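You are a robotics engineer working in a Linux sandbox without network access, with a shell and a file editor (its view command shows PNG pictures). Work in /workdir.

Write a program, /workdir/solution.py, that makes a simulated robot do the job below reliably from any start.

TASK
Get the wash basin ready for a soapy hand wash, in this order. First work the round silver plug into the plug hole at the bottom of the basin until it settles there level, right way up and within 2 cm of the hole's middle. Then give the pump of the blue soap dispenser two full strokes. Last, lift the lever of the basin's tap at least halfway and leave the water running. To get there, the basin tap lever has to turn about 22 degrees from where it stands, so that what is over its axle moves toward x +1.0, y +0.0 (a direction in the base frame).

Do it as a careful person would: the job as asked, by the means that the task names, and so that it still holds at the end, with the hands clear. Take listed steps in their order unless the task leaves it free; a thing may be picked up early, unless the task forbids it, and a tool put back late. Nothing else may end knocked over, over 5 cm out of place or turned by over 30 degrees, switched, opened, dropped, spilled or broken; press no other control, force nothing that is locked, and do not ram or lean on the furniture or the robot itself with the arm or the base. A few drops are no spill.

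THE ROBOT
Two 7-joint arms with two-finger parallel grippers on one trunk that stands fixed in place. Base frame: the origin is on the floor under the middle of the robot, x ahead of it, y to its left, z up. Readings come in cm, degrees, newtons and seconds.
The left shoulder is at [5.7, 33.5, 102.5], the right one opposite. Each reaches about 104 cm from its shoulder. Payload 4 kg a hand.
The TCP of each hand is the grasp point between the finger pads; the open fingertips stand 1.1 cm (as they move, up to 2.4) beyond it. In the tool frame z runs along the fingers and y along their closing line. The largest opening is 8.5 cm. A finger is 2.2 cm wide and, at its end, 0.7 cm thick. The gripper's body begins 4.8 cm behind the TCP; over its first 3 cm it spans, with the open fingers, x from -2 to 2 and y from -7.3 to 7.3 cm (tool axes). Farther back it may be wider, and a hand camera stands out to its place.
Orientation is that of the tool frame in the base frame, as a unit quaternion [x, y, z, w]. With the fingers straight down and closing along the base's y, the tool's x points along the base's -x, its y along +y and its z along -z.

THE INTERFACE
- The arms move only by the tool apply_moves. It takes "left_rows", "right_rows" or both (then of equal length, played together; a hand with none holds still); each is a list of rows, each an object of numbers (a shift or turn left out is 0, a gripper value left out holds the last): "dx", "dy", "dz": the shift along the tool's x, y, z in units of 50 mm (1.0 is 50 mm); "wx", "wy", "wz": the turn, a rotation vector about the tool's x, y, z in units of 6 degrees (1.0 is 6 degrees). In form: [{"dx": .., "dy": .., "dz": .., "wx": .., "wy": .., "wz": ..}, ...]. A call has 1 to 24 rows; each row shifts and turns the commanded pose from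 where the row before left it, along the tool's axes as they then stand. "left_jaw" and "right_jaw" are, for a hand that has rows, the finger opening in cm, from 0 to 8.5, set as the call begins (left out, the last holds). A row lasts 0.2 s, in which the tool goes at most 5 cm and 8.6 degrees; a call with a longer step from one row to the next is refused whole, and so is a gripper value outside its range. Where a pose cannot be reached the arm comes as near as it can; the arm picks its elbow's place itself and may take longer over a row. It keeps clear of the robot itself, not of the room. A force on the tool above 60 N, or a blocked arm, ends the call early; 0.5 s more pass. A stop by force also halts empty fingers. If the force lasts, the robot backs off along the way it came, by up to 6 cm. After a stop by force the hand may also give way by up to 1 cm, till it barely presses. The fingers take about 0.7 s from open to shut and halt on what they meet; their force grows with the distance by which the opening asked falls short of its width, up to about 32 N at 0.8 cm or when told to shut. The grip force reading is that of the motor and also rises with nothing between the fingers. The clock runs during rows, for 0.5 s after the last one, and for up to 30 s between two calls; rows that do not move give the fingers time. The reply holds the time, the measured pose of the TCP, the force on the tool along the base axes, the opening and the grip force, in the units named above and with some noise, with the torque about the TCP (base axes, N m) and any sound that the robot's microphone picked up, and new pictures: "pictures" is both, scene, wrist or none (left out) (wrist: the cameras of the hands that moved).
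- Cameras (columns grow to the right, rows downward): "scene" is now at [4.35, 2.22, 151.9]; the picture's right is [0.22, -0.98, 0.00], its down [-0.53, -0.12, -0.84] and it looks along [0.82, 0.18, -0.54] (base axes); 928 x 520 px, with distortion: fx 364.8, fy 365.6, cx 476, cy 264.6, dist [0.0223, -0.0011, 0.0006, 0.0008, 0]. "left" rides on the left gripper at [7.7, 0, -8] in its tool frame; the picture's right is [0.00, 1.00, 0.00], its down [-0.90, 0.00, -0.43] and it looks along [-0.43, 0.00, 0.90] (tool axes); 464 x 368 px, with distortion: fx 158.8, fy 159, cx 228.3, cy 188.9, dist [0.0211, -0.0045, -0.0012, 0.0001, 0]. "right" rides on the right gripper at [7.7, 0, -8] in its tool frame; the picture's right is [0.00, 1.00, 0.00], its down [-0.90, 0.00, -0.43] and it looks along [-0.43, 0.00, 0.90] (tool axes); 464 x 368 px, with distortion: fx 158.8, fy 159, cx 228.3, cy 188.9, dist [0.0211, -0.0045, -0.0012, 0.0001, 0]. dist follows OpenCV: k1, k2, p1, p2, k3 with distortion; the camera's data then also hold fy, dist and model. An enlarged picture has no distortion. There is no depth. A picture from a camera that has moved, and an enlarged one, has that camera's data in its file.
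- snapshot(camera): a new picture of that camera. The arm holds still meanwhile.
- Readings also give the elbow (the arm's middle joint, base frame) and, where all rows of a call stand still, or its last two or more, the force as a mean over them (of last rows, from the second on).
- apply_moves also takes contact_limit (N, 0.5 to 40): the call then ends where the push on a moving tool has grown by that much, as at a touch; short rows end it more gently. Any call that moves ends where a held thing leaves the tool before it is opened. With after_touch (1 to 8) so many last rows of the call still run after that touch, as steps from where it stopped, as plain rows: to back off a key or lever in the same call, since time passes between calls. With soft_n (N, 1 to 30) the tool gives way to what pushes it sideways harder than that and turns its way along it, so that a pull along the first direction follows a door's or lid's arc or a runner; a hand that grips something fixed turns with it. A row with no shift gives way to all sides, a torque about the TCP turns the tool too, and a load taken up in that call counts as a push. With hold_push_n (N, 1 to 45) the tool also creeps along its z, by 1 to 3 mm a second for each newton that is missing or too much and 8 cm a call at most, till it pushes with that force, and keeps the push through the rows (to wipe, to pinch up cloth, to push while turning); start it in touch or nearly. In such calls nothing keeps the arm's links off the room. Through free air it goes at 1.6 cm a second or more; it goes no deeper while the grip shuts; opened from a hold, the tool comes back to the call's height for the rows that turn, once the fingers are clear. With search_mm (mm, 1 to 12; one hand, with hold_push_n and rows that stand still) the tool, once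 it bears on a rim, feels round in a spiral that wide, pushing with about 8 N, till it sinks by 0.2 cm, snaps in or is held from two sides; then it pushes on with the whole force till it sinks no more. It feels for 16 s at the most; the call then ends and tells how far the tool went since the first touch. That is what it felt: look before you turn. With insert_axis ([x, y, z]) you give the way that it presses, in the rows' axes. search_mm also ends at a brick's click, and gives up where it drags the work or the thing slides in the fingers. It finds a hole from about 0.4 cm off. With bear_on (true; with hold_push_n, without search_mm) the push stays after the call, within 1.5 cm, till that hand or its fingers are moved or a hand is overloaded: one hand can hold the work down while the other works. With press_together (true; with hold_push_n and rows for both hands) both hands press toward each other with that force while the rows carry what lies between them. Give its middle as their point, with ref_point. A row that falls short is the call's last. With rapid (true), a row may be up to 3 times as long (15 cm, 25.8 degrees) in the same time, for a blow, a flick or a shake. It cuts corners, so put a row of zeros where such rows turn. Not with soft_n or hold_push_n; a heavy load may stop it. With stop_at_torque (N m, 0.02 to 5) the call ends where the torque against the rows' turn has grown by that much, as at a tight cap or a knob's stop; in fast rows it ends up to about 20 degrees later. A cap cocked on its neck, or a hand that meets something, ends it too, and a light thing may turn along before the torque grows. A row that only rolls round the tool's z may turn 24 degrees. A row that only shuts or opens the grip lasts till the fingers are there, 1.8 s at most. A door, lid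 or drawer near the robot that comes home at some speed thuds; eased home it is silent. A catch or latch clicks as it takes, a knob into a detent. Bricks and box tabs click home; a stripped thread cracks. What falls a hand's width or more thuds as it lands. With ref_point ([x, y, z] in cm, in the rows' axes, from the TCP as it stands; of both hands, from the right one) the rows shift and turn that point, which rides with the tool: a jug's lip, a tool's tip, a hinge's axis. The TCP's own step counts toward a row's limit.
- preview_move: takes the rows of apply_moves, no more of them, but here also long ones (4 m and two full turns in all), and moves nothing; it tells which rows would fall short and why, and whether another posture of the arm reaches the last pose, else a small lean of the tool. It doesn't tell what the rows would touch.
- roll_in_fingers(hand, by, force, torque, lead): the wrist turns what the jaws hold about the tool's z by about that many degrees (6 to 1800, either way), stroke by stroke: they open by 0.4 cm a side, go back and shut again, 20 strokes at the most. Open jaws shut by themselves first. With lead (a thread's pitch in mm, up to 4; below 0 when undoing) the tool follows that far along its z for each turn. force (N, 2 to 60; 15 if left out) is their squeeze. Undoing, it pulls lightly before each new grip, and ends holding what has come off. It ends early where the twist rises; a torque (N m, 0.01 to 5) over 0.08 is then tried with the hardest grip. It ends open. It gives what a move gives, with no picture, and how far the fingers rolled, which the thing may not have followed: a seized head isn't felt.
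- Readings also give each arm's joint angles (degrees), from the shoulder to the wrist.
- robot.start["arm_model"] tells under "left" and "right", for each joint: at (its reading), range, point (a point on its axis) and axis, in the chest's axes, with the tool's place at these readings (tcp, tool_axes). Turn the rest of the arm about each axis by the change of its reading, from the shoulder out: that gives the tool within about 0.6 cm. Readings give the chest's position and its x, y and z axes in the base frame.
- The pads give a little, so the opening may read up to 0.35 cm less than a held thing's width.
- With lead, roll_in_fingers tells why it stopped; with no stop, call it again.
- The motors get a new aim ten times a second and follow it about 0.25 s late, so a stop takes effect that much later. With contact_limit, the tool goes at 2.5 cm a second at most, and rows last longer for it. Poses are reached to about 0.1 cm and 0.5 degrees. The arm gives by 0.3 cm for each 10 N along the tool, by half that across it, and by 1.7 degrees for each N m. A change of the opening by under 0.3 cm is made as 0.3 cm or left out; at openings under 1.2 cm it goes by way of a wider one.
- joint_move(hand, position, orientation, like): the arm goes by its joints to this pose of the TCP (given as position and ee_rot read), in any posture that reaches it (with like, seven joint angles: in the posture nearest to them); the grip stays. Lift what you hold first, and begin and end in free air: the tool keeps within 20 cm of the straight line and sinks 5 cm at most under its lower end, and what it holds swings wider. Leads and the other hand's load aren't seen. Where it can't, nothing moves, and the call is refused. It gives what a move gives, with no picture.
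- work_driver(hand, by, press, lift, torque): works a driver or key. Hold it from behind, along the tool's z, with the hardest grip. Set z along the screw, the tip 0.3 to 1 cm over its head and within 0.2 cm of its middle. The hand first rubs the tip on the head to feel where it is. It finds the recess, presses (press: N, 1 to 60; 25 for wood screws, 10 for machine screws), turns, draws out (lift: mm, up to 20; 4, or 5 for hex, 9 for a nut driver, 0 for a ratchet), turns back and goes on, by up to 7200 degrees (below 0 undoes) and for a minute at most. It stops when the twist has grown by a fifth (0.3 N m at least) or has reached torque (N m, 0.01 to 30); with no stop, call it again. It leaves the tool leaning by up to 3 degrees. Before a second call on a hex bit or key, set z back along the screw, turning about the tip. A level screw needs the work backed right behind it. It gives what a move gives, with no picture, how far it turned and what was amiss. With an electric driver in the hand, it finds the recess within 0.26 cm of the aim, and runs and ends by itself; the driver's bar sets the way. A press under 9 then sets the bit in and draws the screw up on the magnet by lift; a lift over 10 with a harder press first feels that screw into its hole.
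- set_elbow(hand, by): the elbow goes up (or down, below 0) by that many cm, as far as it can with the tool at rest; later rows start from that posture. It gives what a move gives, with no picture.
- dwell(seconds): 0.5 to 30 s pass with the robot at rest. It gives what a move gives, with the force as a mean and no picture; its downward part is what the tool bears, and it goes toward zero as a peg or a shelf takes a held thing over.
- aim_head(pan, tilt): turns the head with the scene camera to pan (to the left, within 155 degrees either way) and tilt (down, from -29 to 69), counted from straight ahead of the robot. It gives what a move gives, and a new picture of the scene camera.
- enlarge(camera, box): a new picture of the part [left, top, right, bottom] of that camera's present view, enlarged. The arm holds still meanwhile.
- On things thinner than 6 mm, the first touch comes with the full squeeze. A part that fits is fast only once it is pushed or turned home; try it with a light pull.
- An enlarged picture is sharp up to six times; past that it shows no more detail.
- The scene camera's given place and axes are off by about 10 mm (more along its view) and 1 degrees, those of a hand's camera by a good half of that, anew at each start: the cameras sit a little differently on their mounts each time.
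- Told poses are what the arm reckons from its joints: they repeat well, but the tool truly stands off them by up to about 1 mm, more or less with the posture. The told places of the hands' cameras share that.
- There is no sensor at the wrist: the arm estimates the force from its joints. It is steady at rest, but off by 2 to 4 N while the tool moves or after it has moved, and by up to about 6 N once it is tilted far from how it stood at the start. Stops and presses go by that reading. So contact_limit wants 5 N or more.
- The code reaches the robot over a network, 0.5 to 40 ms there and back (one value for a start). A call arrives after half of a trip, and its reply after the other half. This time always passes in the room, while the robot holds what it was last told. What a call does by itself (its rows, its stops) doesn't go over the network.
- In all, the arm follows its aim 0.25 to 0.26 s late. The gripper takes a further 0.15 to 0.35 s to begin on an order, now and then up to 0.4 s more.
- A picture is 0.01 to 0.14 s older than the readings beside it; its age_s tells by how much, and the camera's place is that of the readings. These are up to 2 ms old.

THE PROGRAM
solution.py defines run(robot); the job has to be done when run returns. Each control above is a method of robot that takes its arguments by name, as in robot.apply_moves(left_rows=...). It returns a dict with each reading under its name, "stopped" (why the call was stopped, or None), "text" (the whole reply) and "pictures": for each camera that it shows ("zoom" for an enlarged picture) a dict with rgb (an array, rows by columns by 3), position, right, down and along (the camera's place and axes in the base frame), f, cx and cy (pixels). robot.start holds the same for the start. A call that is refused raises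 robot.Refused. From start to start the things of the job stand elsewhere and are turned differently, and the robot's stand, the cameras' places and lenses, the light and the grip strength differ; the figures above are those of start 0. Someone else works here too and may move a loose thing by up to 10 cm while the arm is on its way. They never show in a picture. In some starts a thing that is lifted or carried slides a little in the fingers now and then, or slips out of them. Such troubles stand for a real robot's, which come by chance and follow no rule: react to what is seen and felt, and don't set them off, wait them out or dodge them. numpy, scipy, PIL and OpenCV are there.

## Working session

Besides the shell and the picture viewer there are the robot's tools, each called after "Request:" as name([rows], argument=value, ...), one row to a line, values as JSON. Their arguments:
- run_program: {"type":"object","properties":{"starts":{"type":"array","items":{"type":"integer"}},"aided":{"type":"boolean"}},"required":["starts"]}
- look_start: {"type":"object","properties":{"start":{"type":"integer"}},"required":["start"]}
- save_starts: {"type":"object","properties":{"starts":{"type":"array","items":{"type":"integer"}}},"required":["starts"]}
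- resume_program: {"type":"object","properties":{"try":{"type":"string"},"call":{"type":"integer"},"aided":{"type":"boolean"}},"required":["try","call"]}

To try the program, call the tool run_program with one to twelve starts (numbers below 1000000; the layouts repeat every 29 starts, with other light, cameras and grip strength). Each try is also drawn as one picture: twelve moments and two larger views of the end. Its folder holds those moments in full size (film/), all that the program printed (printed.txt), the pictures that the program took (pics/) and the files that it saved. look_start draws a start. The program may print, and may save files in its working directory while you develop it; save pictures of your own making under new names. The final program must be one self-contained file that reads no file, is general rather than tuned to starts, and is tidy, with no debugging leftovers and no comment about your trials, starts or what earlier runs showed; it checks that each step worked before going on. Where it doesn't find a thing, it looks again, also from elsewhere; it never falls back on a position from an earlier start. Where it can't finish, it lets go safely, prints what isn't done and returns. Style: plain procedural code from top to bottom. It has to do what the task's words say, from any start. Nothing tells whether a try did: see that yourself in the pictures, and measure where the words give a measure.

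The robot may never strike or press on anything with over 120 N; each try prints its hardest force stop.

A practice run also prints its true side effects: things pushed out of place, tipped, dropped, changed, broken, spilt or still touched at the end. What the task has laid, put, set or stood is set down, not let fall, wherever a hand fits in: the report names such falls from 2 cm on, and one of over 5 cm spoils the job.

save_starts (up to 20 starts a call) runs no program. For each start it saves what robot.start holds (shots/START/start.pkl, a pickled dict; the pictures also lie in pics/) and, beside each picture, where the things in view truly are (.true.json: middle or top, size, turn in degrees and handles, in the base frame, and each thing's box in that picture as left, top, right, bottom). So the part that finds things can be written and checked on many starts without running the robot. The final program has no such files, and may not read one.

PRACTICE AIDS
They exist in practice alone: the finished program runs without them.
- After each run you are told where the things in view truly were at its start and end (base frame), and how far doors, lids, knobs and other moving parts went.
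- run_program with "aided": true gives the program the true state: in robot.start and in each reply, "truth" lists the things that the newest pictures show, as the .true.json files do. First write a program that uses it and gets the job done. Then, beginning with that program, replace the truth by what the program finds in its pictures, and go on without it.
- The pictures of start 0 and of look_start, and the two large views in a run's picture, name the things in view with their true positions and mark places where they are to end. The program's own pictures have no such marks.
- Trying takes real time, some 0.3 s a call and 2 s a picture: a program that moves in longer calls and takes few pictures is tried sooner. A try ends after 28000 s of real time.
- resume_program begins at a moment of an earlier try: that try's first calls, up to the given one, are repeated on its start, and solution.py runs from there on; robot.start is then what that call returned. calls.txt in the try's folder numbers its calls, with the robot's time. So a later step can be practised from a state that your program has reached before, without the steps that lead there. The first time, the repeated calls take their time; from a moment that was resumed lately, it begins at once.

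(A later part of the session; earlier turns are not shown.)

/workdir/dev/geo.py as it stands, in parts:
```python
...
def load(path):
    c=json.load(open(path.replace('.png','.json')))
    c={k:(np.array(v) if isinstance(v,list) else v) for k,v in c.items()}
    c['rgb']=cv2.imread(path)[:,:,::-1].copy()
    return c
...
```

```bash
cd /workdir && cat runs/011_start2/printed.txt | cut -c1-260 | head -120
```

```text
   truth []
right joint [37.97, -37.97, 114.94] [-2.8, -23.7, 8.7, 114.9, -3.8, 54.1, 13.2] None 7.5
left joint [37.99, 37.98, 114.98] [-2.1, -23.6, 9.4, 114.7, -3.9, 54.4, 13.1] None 15.7
20.7 l [ 65.31  -2.29 102.55] err [0.04 0.04 0.05] 0.2 F [0.4, 0.2, 0.9] gap 8.51 [ 20  30 -16  87  21  23 -16] 
22.8 l [70.32 -5.41 90.46] err [-0.11 -0.01 -0.04] 0.1 F [0.0, 0.1, 1.2] gap 8.51 [ 27  45  -7  83  24  11 -20] 
24.2 l [69.28 -1.45 98.42] err [-0.02  0.05 -0.08] 0.1 F [-0.5, -1.0, 1.5] gap 8.51 [ 18  36 -16  84  22  20 -14] 
27.7 l [ 90.32  34.7  101.17] err [ 0.12 -0.2   0.17] 0.3 F [0.5, 1.4, 1.8] gap 7.03 [ -7  49 -14  57  18  28  -9] 
29.6 l [95.62 35.03 94.45] err [0.01 0.13 0.02] 0.3 F [-0.2, 0.0, -0.1] gap 7.03 [ -6  61 -14  43  18  30  -7] 
30.6 l [97.56 34.95 92.37] err [-0.05  0.05 -0.06] 0.3 F [-0.7, -0.1, -1.4] gap 7.03 [ -5  66 -14  36  18  32  -6] 
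31.9 l [97.64 34.86 90.49] err [ 0.03 -0.04  0.06] 0.4 F [-0.3, 0.9, -0.3] gap 7.03 [ -6  67 -14  38  17  29  -6] 
33.6 jaw 0 5.31 36.9 F [-0.16, 0.87, -0.12] [97.63, 34.87, 90.51] None
35.1 l [97.69 34.89 93.79] err [ 0.08 -0.01  0.06] 0.2 F [-0.9, -0.1, 0.9] gap 5.31 [ -5  66 -14  35  17  34  -5] 
{'name': 'basin plug', 'centre': [98.3, 34.9, 92.3], 'size': [5.4, 5.4, 2.0], 'yaw': -43.0, 'tilt': 1, 'foot_top_z': [91.3, 93.3]}
38.4 l [72.33  4.46 93.96] err [ 0.03 -0.04 -0.04] 0.2 F [-2.7, 1.4, -0.4] gap 5.31 [  9  40 -18  90  19   8  -5] 
40.5 l [73.02 -3.89 83.48] err [ 0.01  0.05 -0.02] 0.3 F [-1.2, 0.9, -1.0] gap 5.31 [ 27  52  -2  85  15  -2 -12] 
41.4 l [74.66 -8.03 79.88] err [-0.03 -0.08 -0.07] 0.5 F [-0.7, -0.1, 1.5] gap 5.31 [ 31  59   1  76  13   0 -13] 
{'name': 'basin plug', 'centre': [75.2, -8.3, 78.4], 'size': [5.4, 5.4, 2.0], 'yaw': -74.0, 'tilt': 2, 'foot_top_z': [77.2, 79.5]}
42.4 l [76.85 -9.13 78.84] err [-0.01  0.1   0.06] 0.4 F [0.0, -0.8, -0.8] gap 5.31 [ 29  63  -2  70  14   3 -12] 
44.6 l [76.89 -9.23 77.11] err [ 0.03 -0.    1.13] 0.2 F [-0.6, -2.2, 1.2] gap 5.31 [ 30  64   0  70  13   1 -13] stopped in row 9 (
46.6 jaw 7 7.03 0.2 F [-0.37, -2.01, 0.9] [76.89, -9.23, 77.12] None
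47.5 l [73.26 -7.1  81.9 ] err [-0.16  0.08 -0.08] 0.2 F [0.9, -0.7, -1.2] gap 7.03 [ 31  55   0  81  12  -1 -13] 
{'name': 'basin plug', 'centre': [77.4, -9.5, 75.6], 'size': [5.4, 5.4, 2.0], 'yaw': -74.0, 'tilt': 2, 'foot_top_z': [74.5, 76.7]}
50.0 l [ 65.43  -2.42 102.5 ] err [ 0.16 -0.09  0.  ] 0.4 F [0.5, -0.7, 0.7] gap 7.03 [26 28 -7 91 12 16 -9] 
53.7 l [ 39.93  35.96 113.95] err [-0.07 -0.04 -0.05] 0.4 F [-1.3, 2.5, 0.5] gap 7.03 [ 10 -22  12 116   4  51   0] 
57.0 r [ 63.9  -13.96 102.54] err [-0.1  -0.08  0.04] 0.3 F [0.7, 1.1, 0.3] gap 8.51 [ 12  19  -8 103   9  16  -8] 
58.5 r [ 69.81 -12.05  90.45] err [ 0.11 -0.05 -0.05] 0.2 F [0.4, 0.0, -0.2] gap 8.51 [ 17  36  -1 100  11   1 -10] 
60.8 r [ 67.23 -17.35 106.34] err [-0.07  0.15 -0.16] 0.0 F [0.1, -0.3, 1.0] gap 8.51 [  0  20 -17  94   7  24   0] 
63.3 r [ 85.73 -31.3  111.5 ] err [-0.07 -0.09  0.2 ] 0.4 F [-1.1, 0.0, 0.1] gap 8.51 [ 2 33  2 84  6 -6 -7] 
64.5 r [ 95.   -31.07 109.64] err [ 0.01 -0.06 -0.08] 0.4 F [-0.2, 0.1, 0.7] gap 8.51 [ 1 47  0 62  7  3 -6] 
66.1 r [ 97.92 -30.96 109.72] err [-0.07 -0.02  0.  ] 0.3 F [-0.8, 0.4, 1.1] gap 0.0 [ 0 51 -3 53  7  8 -5] 
    70.0 [97.8, -30.88, 108.21] [0.822, 0.012, 0.569, -0.007] F [3.3, -0.3, 9.7]  []
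   pre [-0.08  0.03 -0.03]
    76.6 [96.86, -30.8, 108.02] [0.792, 0.012, 0.61, -0.009] F [1.7, 1.1, 10.6] stopped in row 24 (right hand): the arm was blocked; the com ['stops so far: 1']
STROKE [-0.06  0.04  0.07] [-0.34  0.13 -3.99]
77.7 r [ 97.86 -31.01 108.44] err [-0.13 -0.07 -1.28] 1.4 F [-1.3, 1.0, 2.7] gap 0.0 [ 0 52 -2 52  7  9 -5] 
    80.6 [97.8, -30.98, 108.28] [0.83, 0.011, 0.558, -0.006] F [2.6, 2.4, 9.1]  ['stops so far: 1']
   pre [-0.12 -0.01  0.01]
    87.3 [96.71, -31.12, 108.1] [0.8, 0.008, 0.6, -0.007] F [2.0, -0.1, 9.9] stopped in row 24 (right hand): the arm was blocked; the com ['stops so far: 2']
STROKE [-0.07 -0.03  0.05] [-0.62 -0.13 -3.96]
89.2 r [ 85.86 -31.25 110.37] err [ 0.06 -0.04 -0.93] 1.4 F [1.2, 0.0, -0.5] gap 8.51 [ 1 34  0 84  5 -4 -5] 
{'name': 'soap dispenser', 'centre': [99.7, -30.9, 95.6], 'size': [6.8, 6.8, 15.3], 'yaw': -120.0, 'tilt': 0, 'foot_top_z': [88.0, 103.3]}
91.8 r [ 77.81 -10.63 100.31] err [ 0.01 -0.13 -0.09] 0.2 F [0.4, 0.0, 1.4] gap 8.51 [ 50  44  36  99 -30 -22  -3] 
94.1 r [ 84.69 -10.36  98.78] err [ 0.02  0.14 -0.03] 0.4 F [0.0, -0.7, 1.0] gap 4.52 [ 44  52  35  86 -30 -17  -4] 
95.8 r [ 86.6  -10.51  97.07] err [-0.07 -0.01 -0.04] 0.4 F [-0.9, -0.2, 1.1] gap 4.52 [ 42  55  35  82 -30 -16  -4] 
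97.7 jaw 0 2.21 37.9 F [-0.56, -1.25, 0.99] [86.56, -10.59, 97.1] None
98.5 r [ 86.66 -10.6   97.36] err [-0.27 -0.01 -0.68] 0.8 F [-5.1, -1.7, -3.7] gap 2.21 [ 42  54  37  78 -32  -6  -3] 
   truth [('basin tap lever', [91.7, -10.5, 95.7], None, 1.0)]
99.2 r [ 87.13 -10.61  98.39] err [-0.31 -0.02 -0.54] 0.9 F [-10.4, -3.7, -8.5] gap 2.21 [ 41  53  38  74 -31   3  -2] 
   truth [('basin tap lever', [91.8, -10.5, 96.1], None, 11.8)]
100.0 r [ 87.95 -10.6   99.56] err [ 0.06 -0.01  0.02] 0.2 F [-7.9, -3.0, -8.2] gap 2.21 [ 41  54  41  69 -31  10  -3] 
   truth [('basin tap lever', [92.2, -10.5, 96.5], None, 26.4)]
100.7 r [ 88.08 -10.59  99.69] err [-0.15  0.   -0.23] 0.1 F [-11.6, -3.1, -9.3] gap 2.21 [ 41  54  42  66 -31  15  -4] 
   truth [('basin tap lever', [92.2, -10.5, 96.5], None, 28.0)]
103.3 jaw 4.5 4.49 0.0 F [0.91, -0.13, 0.19] [88.08, -10.59, 99.69] None
104.4 r [ 84.47 -10.47 103.79] err [0.58 0.08 1.37] 1.6 F [1.3, 1.8, 0.4] gap 4.49 [ 45  47  44  74 -30  12  -4] 
105.8 r [ 77.79 -10.43 100.33] err [-0.01  0.07 -0.07] 0.2 F [0.5, -0.6, 0.3] gap 8.48 [ 52  46  40  99 -27 -21  -8] 
109.5 r [ 41.99 -35.89 114.04] err [-0.01  0.11  0.04] 0.3 F [0.7, 0.4, -0.7] gap 8.48 [132  21 162 114 -27  57  38] 
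```

```bash
cd /workdir && python - <<'E'
import pickle,cv2,numpy as np
for s in (2,8,24,27):
    D=pickle.load(open(f'runs/011_start{s}/data.pkl','rb'))
    ims=[]
    for d in D:
        im=d['pic']['rgb'][:,:,::-1]
        sc=min(400/im.shape[1],318/im.shape[0]); im=cv2.resize(im,None,fx=sc,fy=sc,interpolation=cv2.INTER_AREA)
        im=cv2.copyMakeBorder(im,0,318-im.shape[0],0,400-im.shape[1],0)
        cv2.putText(im,d['tag']+' '+str(d['hand'])+' '+str(d['pic']['rgb'].shape[:2]),(3,12),0,0.45,(0,255,255)); ims.append(im)
    while len(ims)%5: ims.append(ims[0]*0)
    cv2.imwrite(f'pics/d{s}.png',np.vstack([np.hstack(ims[i:i+5]) for i in range(0,len(ims),5)]))
    print(s,len(D))
print({k:v for k,v in D[3]['pic'].items() if k!='rgb'})
print({k:v for k,v in D[2]['pic'].items() if k!='rgb'})
E
```

```text
2 25
8 25
24 23
27 25
{'position': array([ 70.52,   3.61, 101.64]), 'right': array([-4.161e-01, -9.093e-01, -7.000e-04]), 'down': array([-0.8718,  0.3992, -0.2838]), 'along': array([ 0.2583, -0.1174, -0.9589]), 'f': 304.6, 'cx': 231.5, 'cy': 81.9, 'age_s': 0.052}
{'position': array([ 70.53,   3.62, 101.64]), 'right': array([-4.160e-01, -9.094e-01, -7.000e-04]), 'down': array([-0.8718,  0.3991, -0.2839]), 'along': array([ 0.2584, -0.1174, -0.9589]), 'f': 158.8, 'cx': 228.3, 'cy': 188.9, 'fy': 159.0, 'dist': array([ 0.0211, -0.0045, -0.0012,  0.0001,  0.    ]), 'model': 'radial', 'age_s': 0.045}
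```

View /workdir/pics/d2.png

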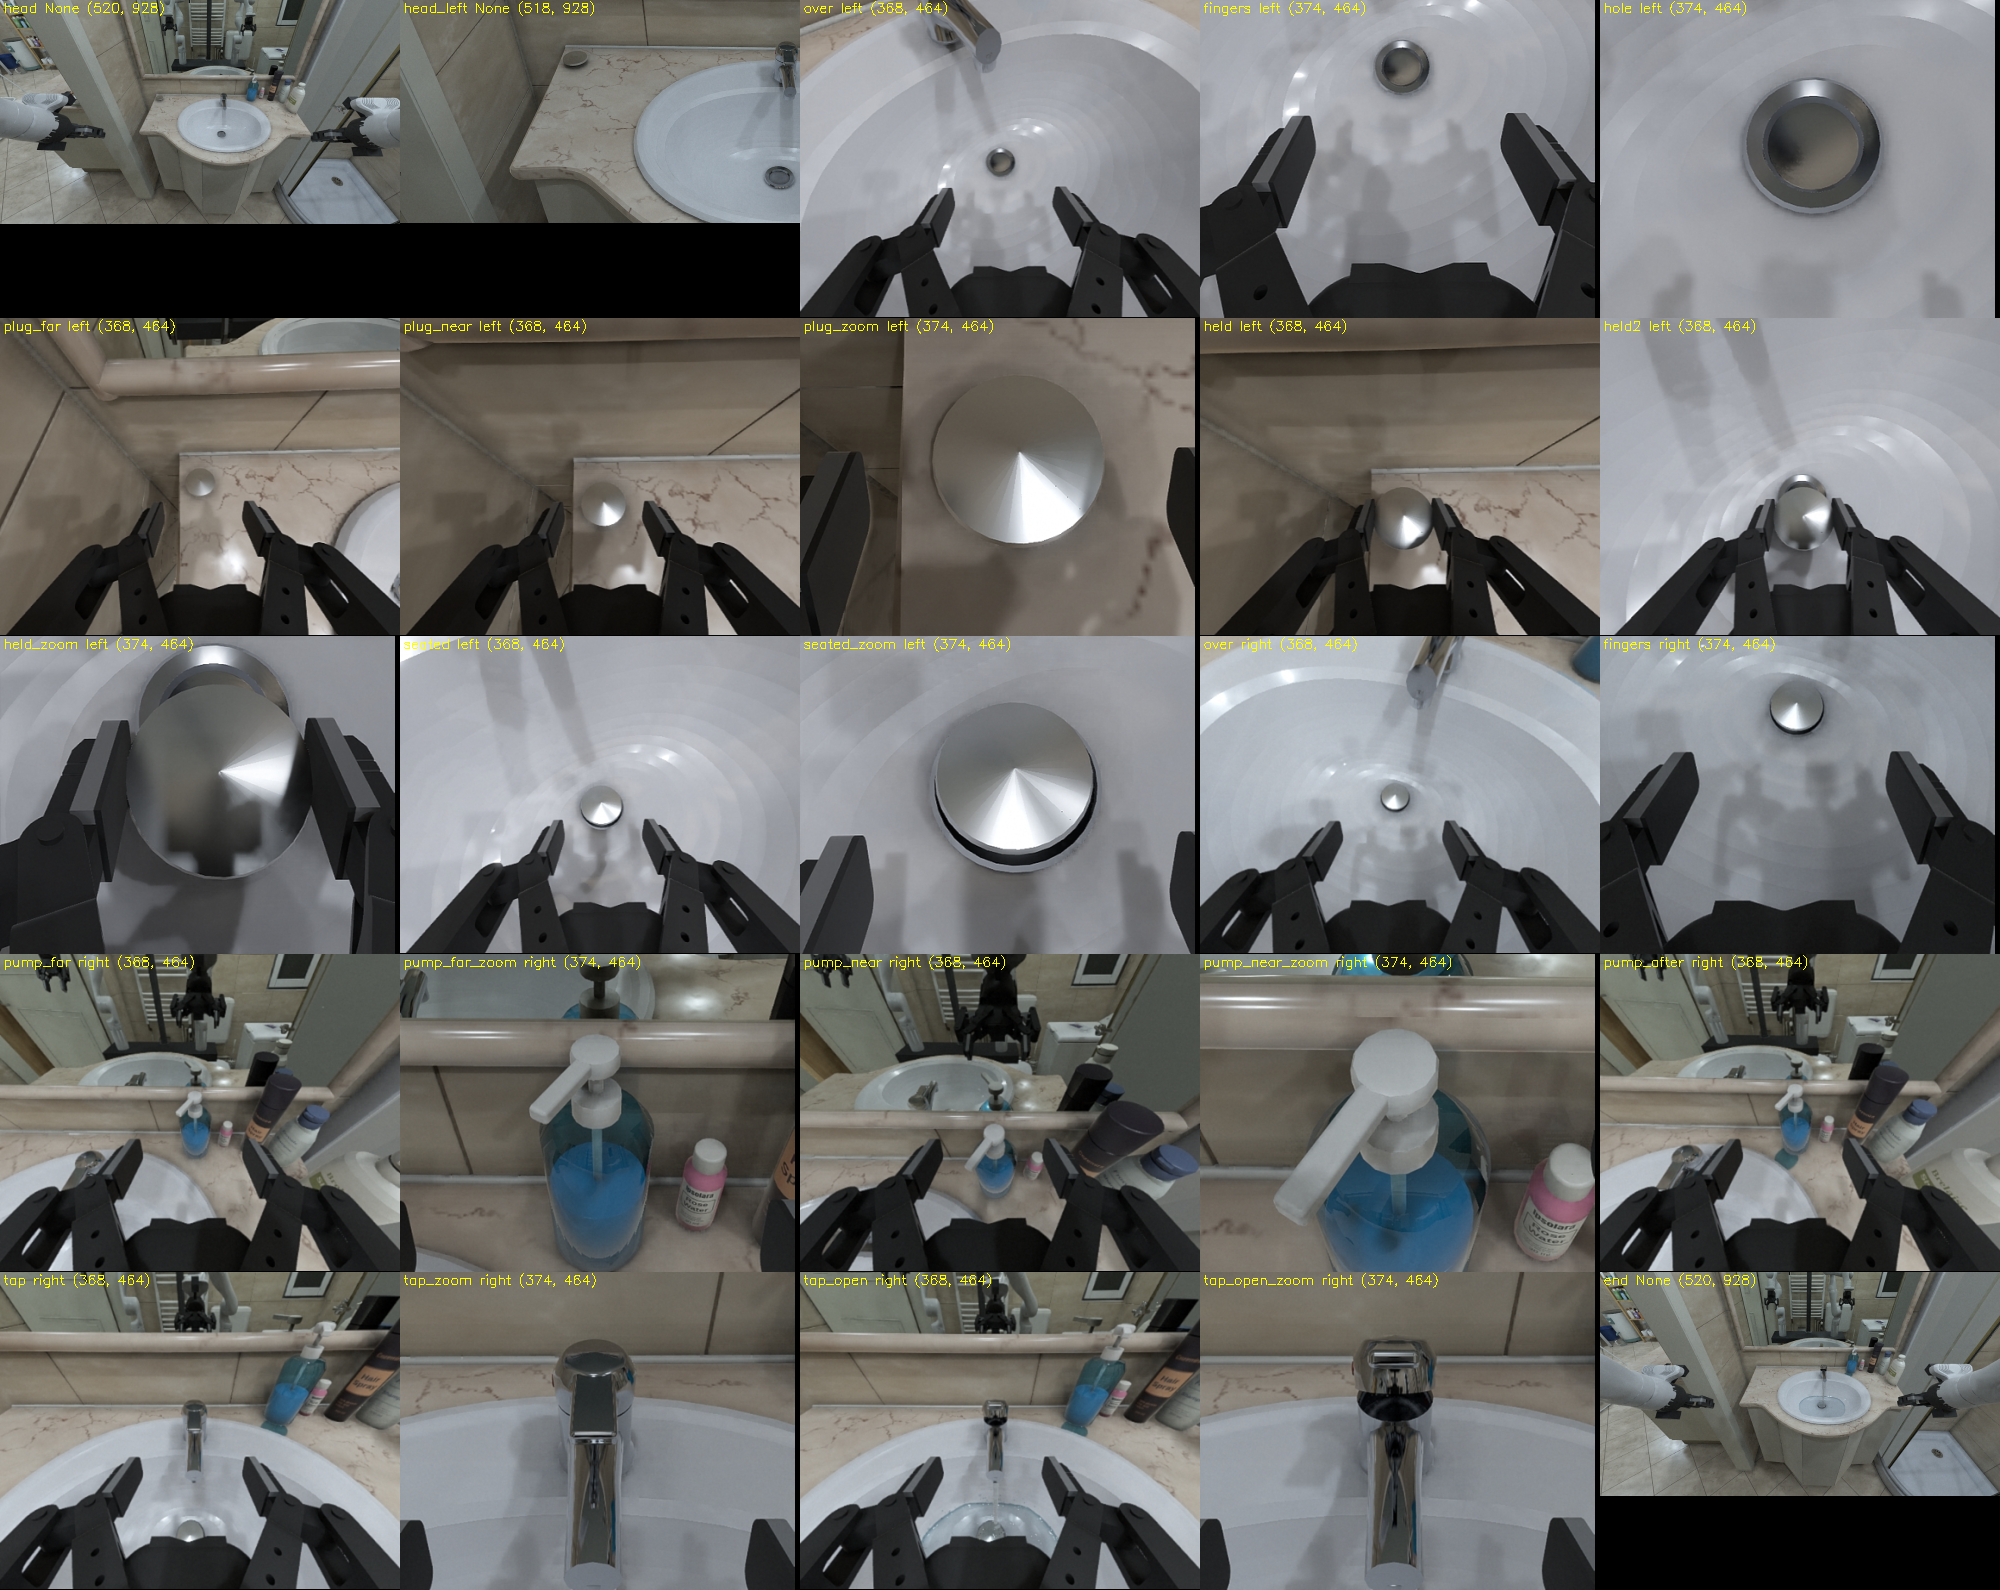

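View /workdir/pics/d24.png

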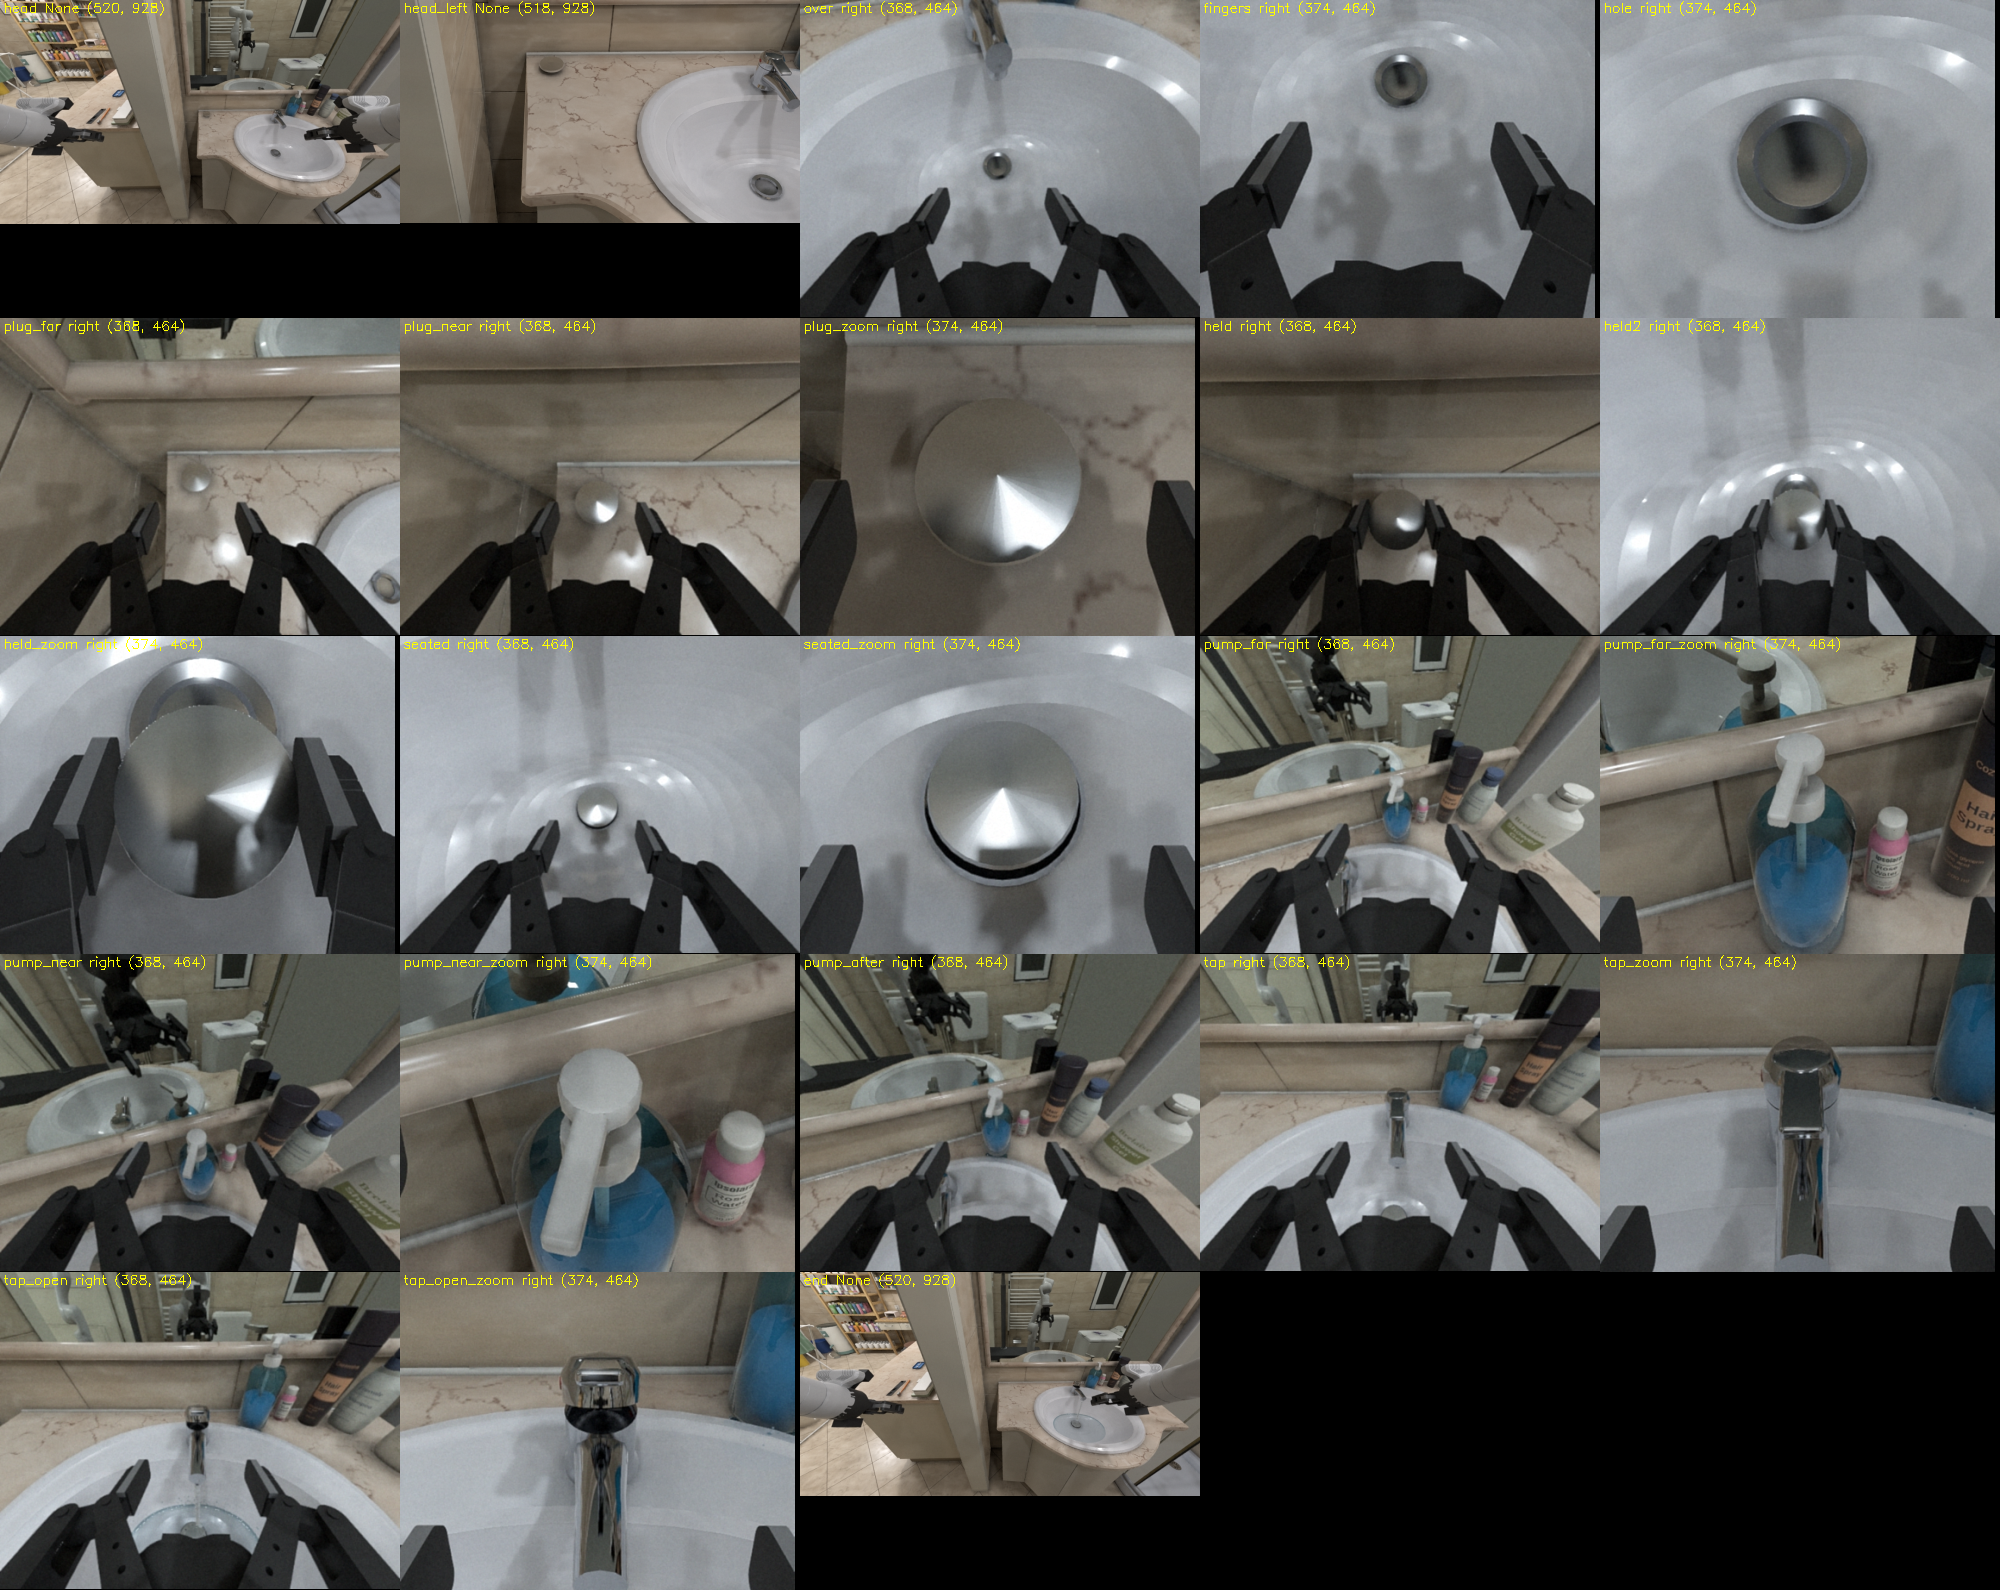

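```bash
cd /workdir && for s in 8 24 27; do echo == $s; grep -E "basin plug|STROKE|pre |stopped|jaw" runs/011_start$s/printed.txt | cut -c1-200; done; cat runs/011_start2/calls.txt | head -60
```

```text
== 8
31.1 jaw 0 5.32 33.4 F [-0.66, 0.52, 0.08] [80.75, 47.46, 90.47] None
{'name': 'basin plug', 'centre': [81.5, 47.4, 92.2], 'size': [5.4, 5.4, 2.0], 'yaw': 144.0, 'tilt': 0, 'foot_top_z': [91.2, 93.3]}
{'name': 'basin plug', 'centre': [75.0, 6.3, 78.6], 'size': [5.4, 5.4, 2.0], 'yaw': 122.0, 'tilt': 0, 'foot_top_z': [77.5, 79.6]}
40.8 l [76.74  5.7  77.01] err [ 0.08 -0.03  1.12] 0.2 F [0.4, 0.2, 0.9] gap 5.32 [21 58  0 84  2 -4 -1] stopped in row 9 (
42.7 jaw 7 7.04 0.1 F [0.78, 0.2, -0.53] [76.63, 5.69, 77.03] None
{'name': 'basin plug', 'centre': [77.3, 5.5, 75.6], 'size': [5.4, 5.4, 2.0], 'yaw': 122.0, 'tilt': 0, 'foot_top_z': [74.6, 76.6]}
   pre [-0.07 -0.02 -0.12]
STROKE [-0.05  0.09 -0.08] [ 0.47  0.21 -1.41]
   pre [-0.09 -0.04 -0.13]
STROKE [ 0.02  0.02 -0.07] [ 0.64  0.31 -2.58]
95.3 jaw 0 2.19 33.9 F [-0.95, 1.54, 0.15] [86.7, 4.48, 97.08] None
100.4 jaw 4.5 4.44 0.0 F [-0.7, 0.34, 0.02] [88.2, 4.49, 99.63] None
== 24
31.9 jaw 0 5.34 40.5 F [1.68, 1.34, 0.66] [83.69, -1.64, 90.35] None
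{'name': 'basin plug', 'centre': [84.2, -1.9, 92.3], 'size': [5.4, 5.4, 2.0], 'yaw': 107.0, 'tilt': 1, 'foot_top_z': [91.2, 93.3]}
{'name': 'basin plug', 'centre': [59.6, -44.1, 78.8], 'size': [5.4, 5.4, 2.0], 'yaw': 95.0, 'tilt': 0, 'foot_top_z': [77.8, 79.8]}
42.4 r [ 61.99 -44.36  76.84] err [ 0.05 -0.01  1.06] 0.3 F [0.4, 0.2, 0.8] gap 5.34 [-10  48   3 123   3 -33  -4] stopped in row 9 (
45.1 jaw 7 7.06 0.0 F [0.65, 0.07, 0.17] [61.87, -44.37, 76.74] None
{'name': 'basin plug', 'centre': [62.4, -44.5, 75.6], 'size': [5.4, 5.4, 2.0], 'yaw': 95.0, 'tilt': 1, 'foot_top_z': [74.5, 76.6]}
   pre [-0.05 -0.   -0.02]
    61.4 [82.85, -58.69, 107.33] [0.741, -0.121, 0.651, 0.113] F [-0.1, 2.2, 10.2] stopped in row 21 (right hand): the arm was blocked; the com ['stops so far: 1']
STROKE [ 0.06 -0.1  -0.22] [ 1.05 -0.41 -4.02]
   pre [-0.03  0.   -0.08]
    71.0 [82.9, -58.75, 107.44] [0.749, -0.125, 0.641, 0.112] F [-0.4, 1.1, 10.9] stopped in row 21 (right hand): the arm was blocked; the com ['stops so far: 2']
STROKE [ 0.01 -0.1  -0.22] [ 1.02 -0.42 -3.99]
80.4 jaw 0 2.18 41.1 F [2.78, 1.44, -1.68] [71.61, -45.38, 97.13] None
86.0 jaw 4.5 4.49 0.1 F [1.88, 0.65, -1.99] [73.14, -45.4, 99.77] None
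== 27
30.8 jaw 0 5.33 41.7 F [-0.3, 3.24, 0.61] [98.1, 42.47, 90.23] None
{'name': 'basin plug', 'centre': [98.3, 42.2, 92.3], 'size': [5.4, 5.4, 2.0], 'yaw': -132.0, 'tilt': 0, 'foot_top_z': [91.3, 93.4]}
{'name': 'basin plug', 'centre': [74.7, 1.6, 78.7], 'size': [5.4, 5.4, 2.0], 'yaw': -154.0, 'tilt': 9, 'foot_top_z': [77.1, 80.3]}
40.5 l [77.38  0.57 77.22] err [ 0.04 -0.06  1.5 ] 0.0 F [-0.1, 2.4, 1.8] gap 5.35 [25 60  1 80  6 -6 -6] stopped in row 7 (
42.5 jaw 7 7.0 0.2 F [0.23, 2.58, 2.02] [77.39, 0.58, 77.23] None
{'name': 'basin plug', 'centre': [77.3, 0.6, 75.7], 'size': [5.4, 5.4, 2.0], 'yaw': -153.0, 'tilt': 7, 'foot_top_z': [74.2, 77.1]}
   pre [-0.13  0.   -0.01]
    71.0 [96.93, -21.91, 107.99] [0.791, 0.048, 0.608, -0.036] F [2.4, -1.2, 10.1] stopped in row 24 (right hand): the arm was blocked; the com ['stops so far: 1']
STROKE [ 0.05 -0.07  0.03] [-0.4   0.06 -3.99]
   pre [-0.05 -0.01 -0.04]
    81.5 [96.63, -21.93, 108.06] [0.798, 0.049, 0.599, -0.038] F [4.0, 0.0, 11.0] stopped in row 24 (right hand): the arm was blocked; the com ['stops so far: 2']
STROKE [-0.16 -0.06  0.04] [-0.63  0.03 -3.98]
90.5 jaw 0 2.2 42.2 F [1.49, -0.2, 1.25] [86.72, -0.58, 97.14] None
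95.9 jaw 4.5 4.47 0.1 F [0.46, -0.48, 0.27] [88.25, -0.59, 99.68] None
1 7.5 s joint_move
2 15.7 s joint_move
3 16.8 s aim_head
4 16.8 s enlarge
5 20.7 s apply_moves
6 22.8 s apply_moves
7 22.9 s enlarge
8 22.9 s enlarge
9 24.2 s apply_moves
10 27.7 s apply_moves
11 29.6 s apply_moves
12 29.6 s enlarge
13 30.6 s apply_moves
14 31.9 s apply_moves
15 33.6 s apply_moves
16 35.1 s apply_moves
17 38.4 s apply_moves
18 40.5 s apply_moves
19 41.4 s apply_moves
20 41.5 s enlarge
21 42.4 s apply_moves
22 44.6 s apply_moves
23 46.6 s apply_moves
24 47.5 s apply_moves
25 47.5 s enlarge
26 50.0 s apply_moves
27 53.7 s apply_moves
28 57.0 s apply_moves
29 58.5 s apply_moves
30 58.5 s enlarge
31 60.8 s apply_moves
32 63.3 s apply_moves
33 63.3 s enlarge
34 64.5 s apply_moves
35 64.5 s enlarge
36 66.1 s apply_moves
37 68.5 s apply_moves
38 70.0 s apply_moves
39 76.6 s apply_moves
40 77.7 s apply_moves
41 79.1 s apply_moves
42 80.6 s apply_moves
43 87.3 s apply_moves
44 89.2 s apply_moves
45 91.8 s apply_moves
46 91.9 s enlarge
47 94.1 s apply_moves
48 95.8 s apply_moves
49 97.7 s apply_moves
50 98.5 s apply_moves
51 99.2 s apply_moves
52 100.0 s apply_moves
53 100.7 s apply_moves
54 103.3 s apply_moves
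55 104.4 s apply_moves
56 105.8 s apply_moves
57 105.8 s enlarge
58 109.5 s apply_moves
```

```bash
cd /workdir && python - <<'E'
import pickle,cv2,numpy as np
for s in (2,8,24,27):
    D=pickle.load(open(f'runs/011_start{s}/data.pkl','rb'))
    print(s,[(d['tag'],d['truth']['basin plug']['centre'],d['truth']['basin plug']['tilt']) for d in D if d['tag'] in('seated','over','tap','tap_open','end')])
print(list(D[-1]['truth'].values()))
E
ls runs/011_start27 runs/011_start27/film
```

```text
2 [('over', [98.2, 34.9, 89.0], 0), ('seated', [77.4, -9.5, 75.6], 2), ('over', [77.4, -9.5, 75.6], 2), ('tap', [77.4, -9.5, 75.6], 2), ('tap_open', [77.4, -9.5, 75.6], 2), ('end', [77.4, -9.5, 75.6], 2)]
8 [('over', [81.4, 47.4, 89.0], 0), ('seated', [77.3, 5.5, 75.6], 0), ('over', [77.3, 5.5, 75.6], 0), ('tap', [77.3, 5.5, 75.6], 0), ('tap_open', [77.3, 5.5, 75.6], 0), ('end', [77.3, 5.5, 75.6], 0)]
24 [('over', [84.3, -1.7, 89.0], 0), ('seated', [62.4, -44.5, 75.6], 1), ('tap', [62.4, -44.5, 75.6], 1), ('tap_open', [62.4, -44.5, 75.6], 1), ('end', [62.4, -44.5, 75.6], 1)]
27 [('over', [101.2, 35.4, 89.0], 0), ('seated', [77.3, 0.6, 75.7], 7), ('over', [77.3, 0.6, 75.7], 7), ('tap', [77.3, 0.6, 75.7], 7), ('tap_open', [77.3, 0.6, 75.7], 7), ('end', [77.3, 0.6, 75.7], 7)]
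[{'name': 'basin plug', 'centre': [77.3, 0.6, 75.7], 'size': [5.4, 5.4, 2.0], 'yaw': -153.0, 'tilt': 7, 'foot_top_z': [74.2, 77.1]}, {'name': 'soap dispenser pump', 'centre': [98.7, -21.1, 105.7], 'handles': [[99.5, -21.5, 106.3]], 'moves': 'slides', 'axis': [0.0, 0.0, -1.0], 'now': -0.0, 'shut_open': [0.0, 1.4]}, {'name': 'basin tap lever', 'centre': [92.2, -0.5, 96.5], 'handles': [[89.2, -0.5, 98.9]], 'moves': 'turns', 'axis': [0.0, 1.0, 0.0], 'pivot': [93.5, -0.5, 94.9], 'now': 28.0, 'shut_open': [0.0, 28.0]}, {'name': 'soap dispenser', 'centre': [99.5, -21.5, 95.6], 'size': [6.8, 6.8, 15.3], 'yaw': -118.0, 'tilt': 0, 'foot_top_z': [88.0, 103.3]}, {'name': 'vanity centre door', 'centre': [51.3, 0.5, 49.7], 'handles': [[51.3, -8.5, 15.2], [51.1, -11.1, 72.0]], 'moves': 'turns', 'axis': [0.0, 0.0, -1.0], 'pivot': [50.5, 12.2, 15.0], 'now': 0.0, 'shut_open': [0.0, 88.0]}, {'name': 'vanity second door', 'centre': [59.4, 20.2, 49.7], 'handles': [[53.2, 14.0, 15.2], [51.2, 12.3, 72.0]], 'moves': 'turns', 'axis': [0.0, 0.0, -1.0], 'pivot': [67.0, 28.8, 15.0], 'now': 0.0, 'shut_open': [0.0, 88.0]}, {'name': 'vanity fourth door', 'centre': [59.4, -19.2, 49.7], 'handles': [[53.2, -13.1, 15.2], [51.2, -11.4, 72.0]], 'moves': 'turns', 'axis': [0.0, 0.0, 1.0], 'pivot': [67.0, -27.8, 15.0], 'now': 0.0, 'shut_open': [0.0, 88.0]}, {'name': 'mini rose water bottle', 'centre': [101.5, -29.2, 92.0], 'size': [3.0, 2.9, 8.0], 'yaw': -110.0, 'tilt': 0, 'foot_top_z': [88.0, 96.0]}, {'name': 'mini rose water bottle cap', 'centre': [101.5, -29.2, 95.7], 'size': [2.2, 2.2, 1.5], 'yaw': -110.0, 'tilt': 0, 'foot_top_z': [94.9, 96.4]}, {'name': 'hair spray can cap', 'centre': [100.0, -35.9, 107.0], 'size': [4.8, 4.8, 4.0], 'yaw': -135.0, 'tilt': 0, 'foot_top_z': [105.0, 109.0]}, {'name': 'shower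 gel flip cap', 'centre': [87.4, -45.4, 106.8], 'handles': [[87.0, -43.6, 107.0]], 'moves': 'turns', 'axis': [0.98, 0.21, 0.0], 'pivot': [87.8, -47.2, 106.2], 'now': -0.0, 'shut_open': [0.0, 130.0]}, {'name': 'shampoo flip cap', 'centre': [97.8, -42.6, 103.8], 'handles': [[97.1, -40.9, 104.0]], 'moves': 'turns', 'axis': [0.94, 0.34, 0.0], 'pivot': [98.4, -44.3, 103.2], 'now': -0.0, 'shut_open': [0.0, 130.0]}, {'name': 'hair spray can', 'centre': [100.0, -35.9, 97.9], 'size': [4.8, 4.7, 19.8], 'yaw': -135.0, 'tilt': 0, 'foot_top_z': [88.0, 107.8]}, {'name': 'shower gel bottle', 'centre': [87.4, -45.4, 97.0], 'size': [8.6, 5.3, 18.1], 'yaw': -168.0, 'tilt': 0, 'foot_top_z': [88.0, 106.1]}, {'name': 'shampoo bottle', 'centre': [97.8, -42.6, 95.5], 'size': [6.8, 4.2, 15.1], 'yaw': -160.0, 'tilt': 0, 'foot_top_z': [88.0, 103.1]}, {'name': 'shower wall-side door', 'centre': [81.0, -58.7, 101.7], 'handles': [[67.2, -54.1, 104.7]], 'moves': 'turns', 'axis': [0.0, 0.0, -1.0], 'pivot': [74.5, -102.5, 0.0], 'now': 31.0, 'shut_open': [0.0, 36.0]}]
runs/011_start27:
calls.txt
data.pkl
film
film.png
pics
printed.txt
solution.py

runs/011_start27/film:
00_0s.png
01_16s.png
02_17s.png
03_29s.png
04_41s.png
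05_49s.png
06_59s.png
07_64s.png
08_82s.png
09_93s.png
10_99s.png
11_103s.png
```

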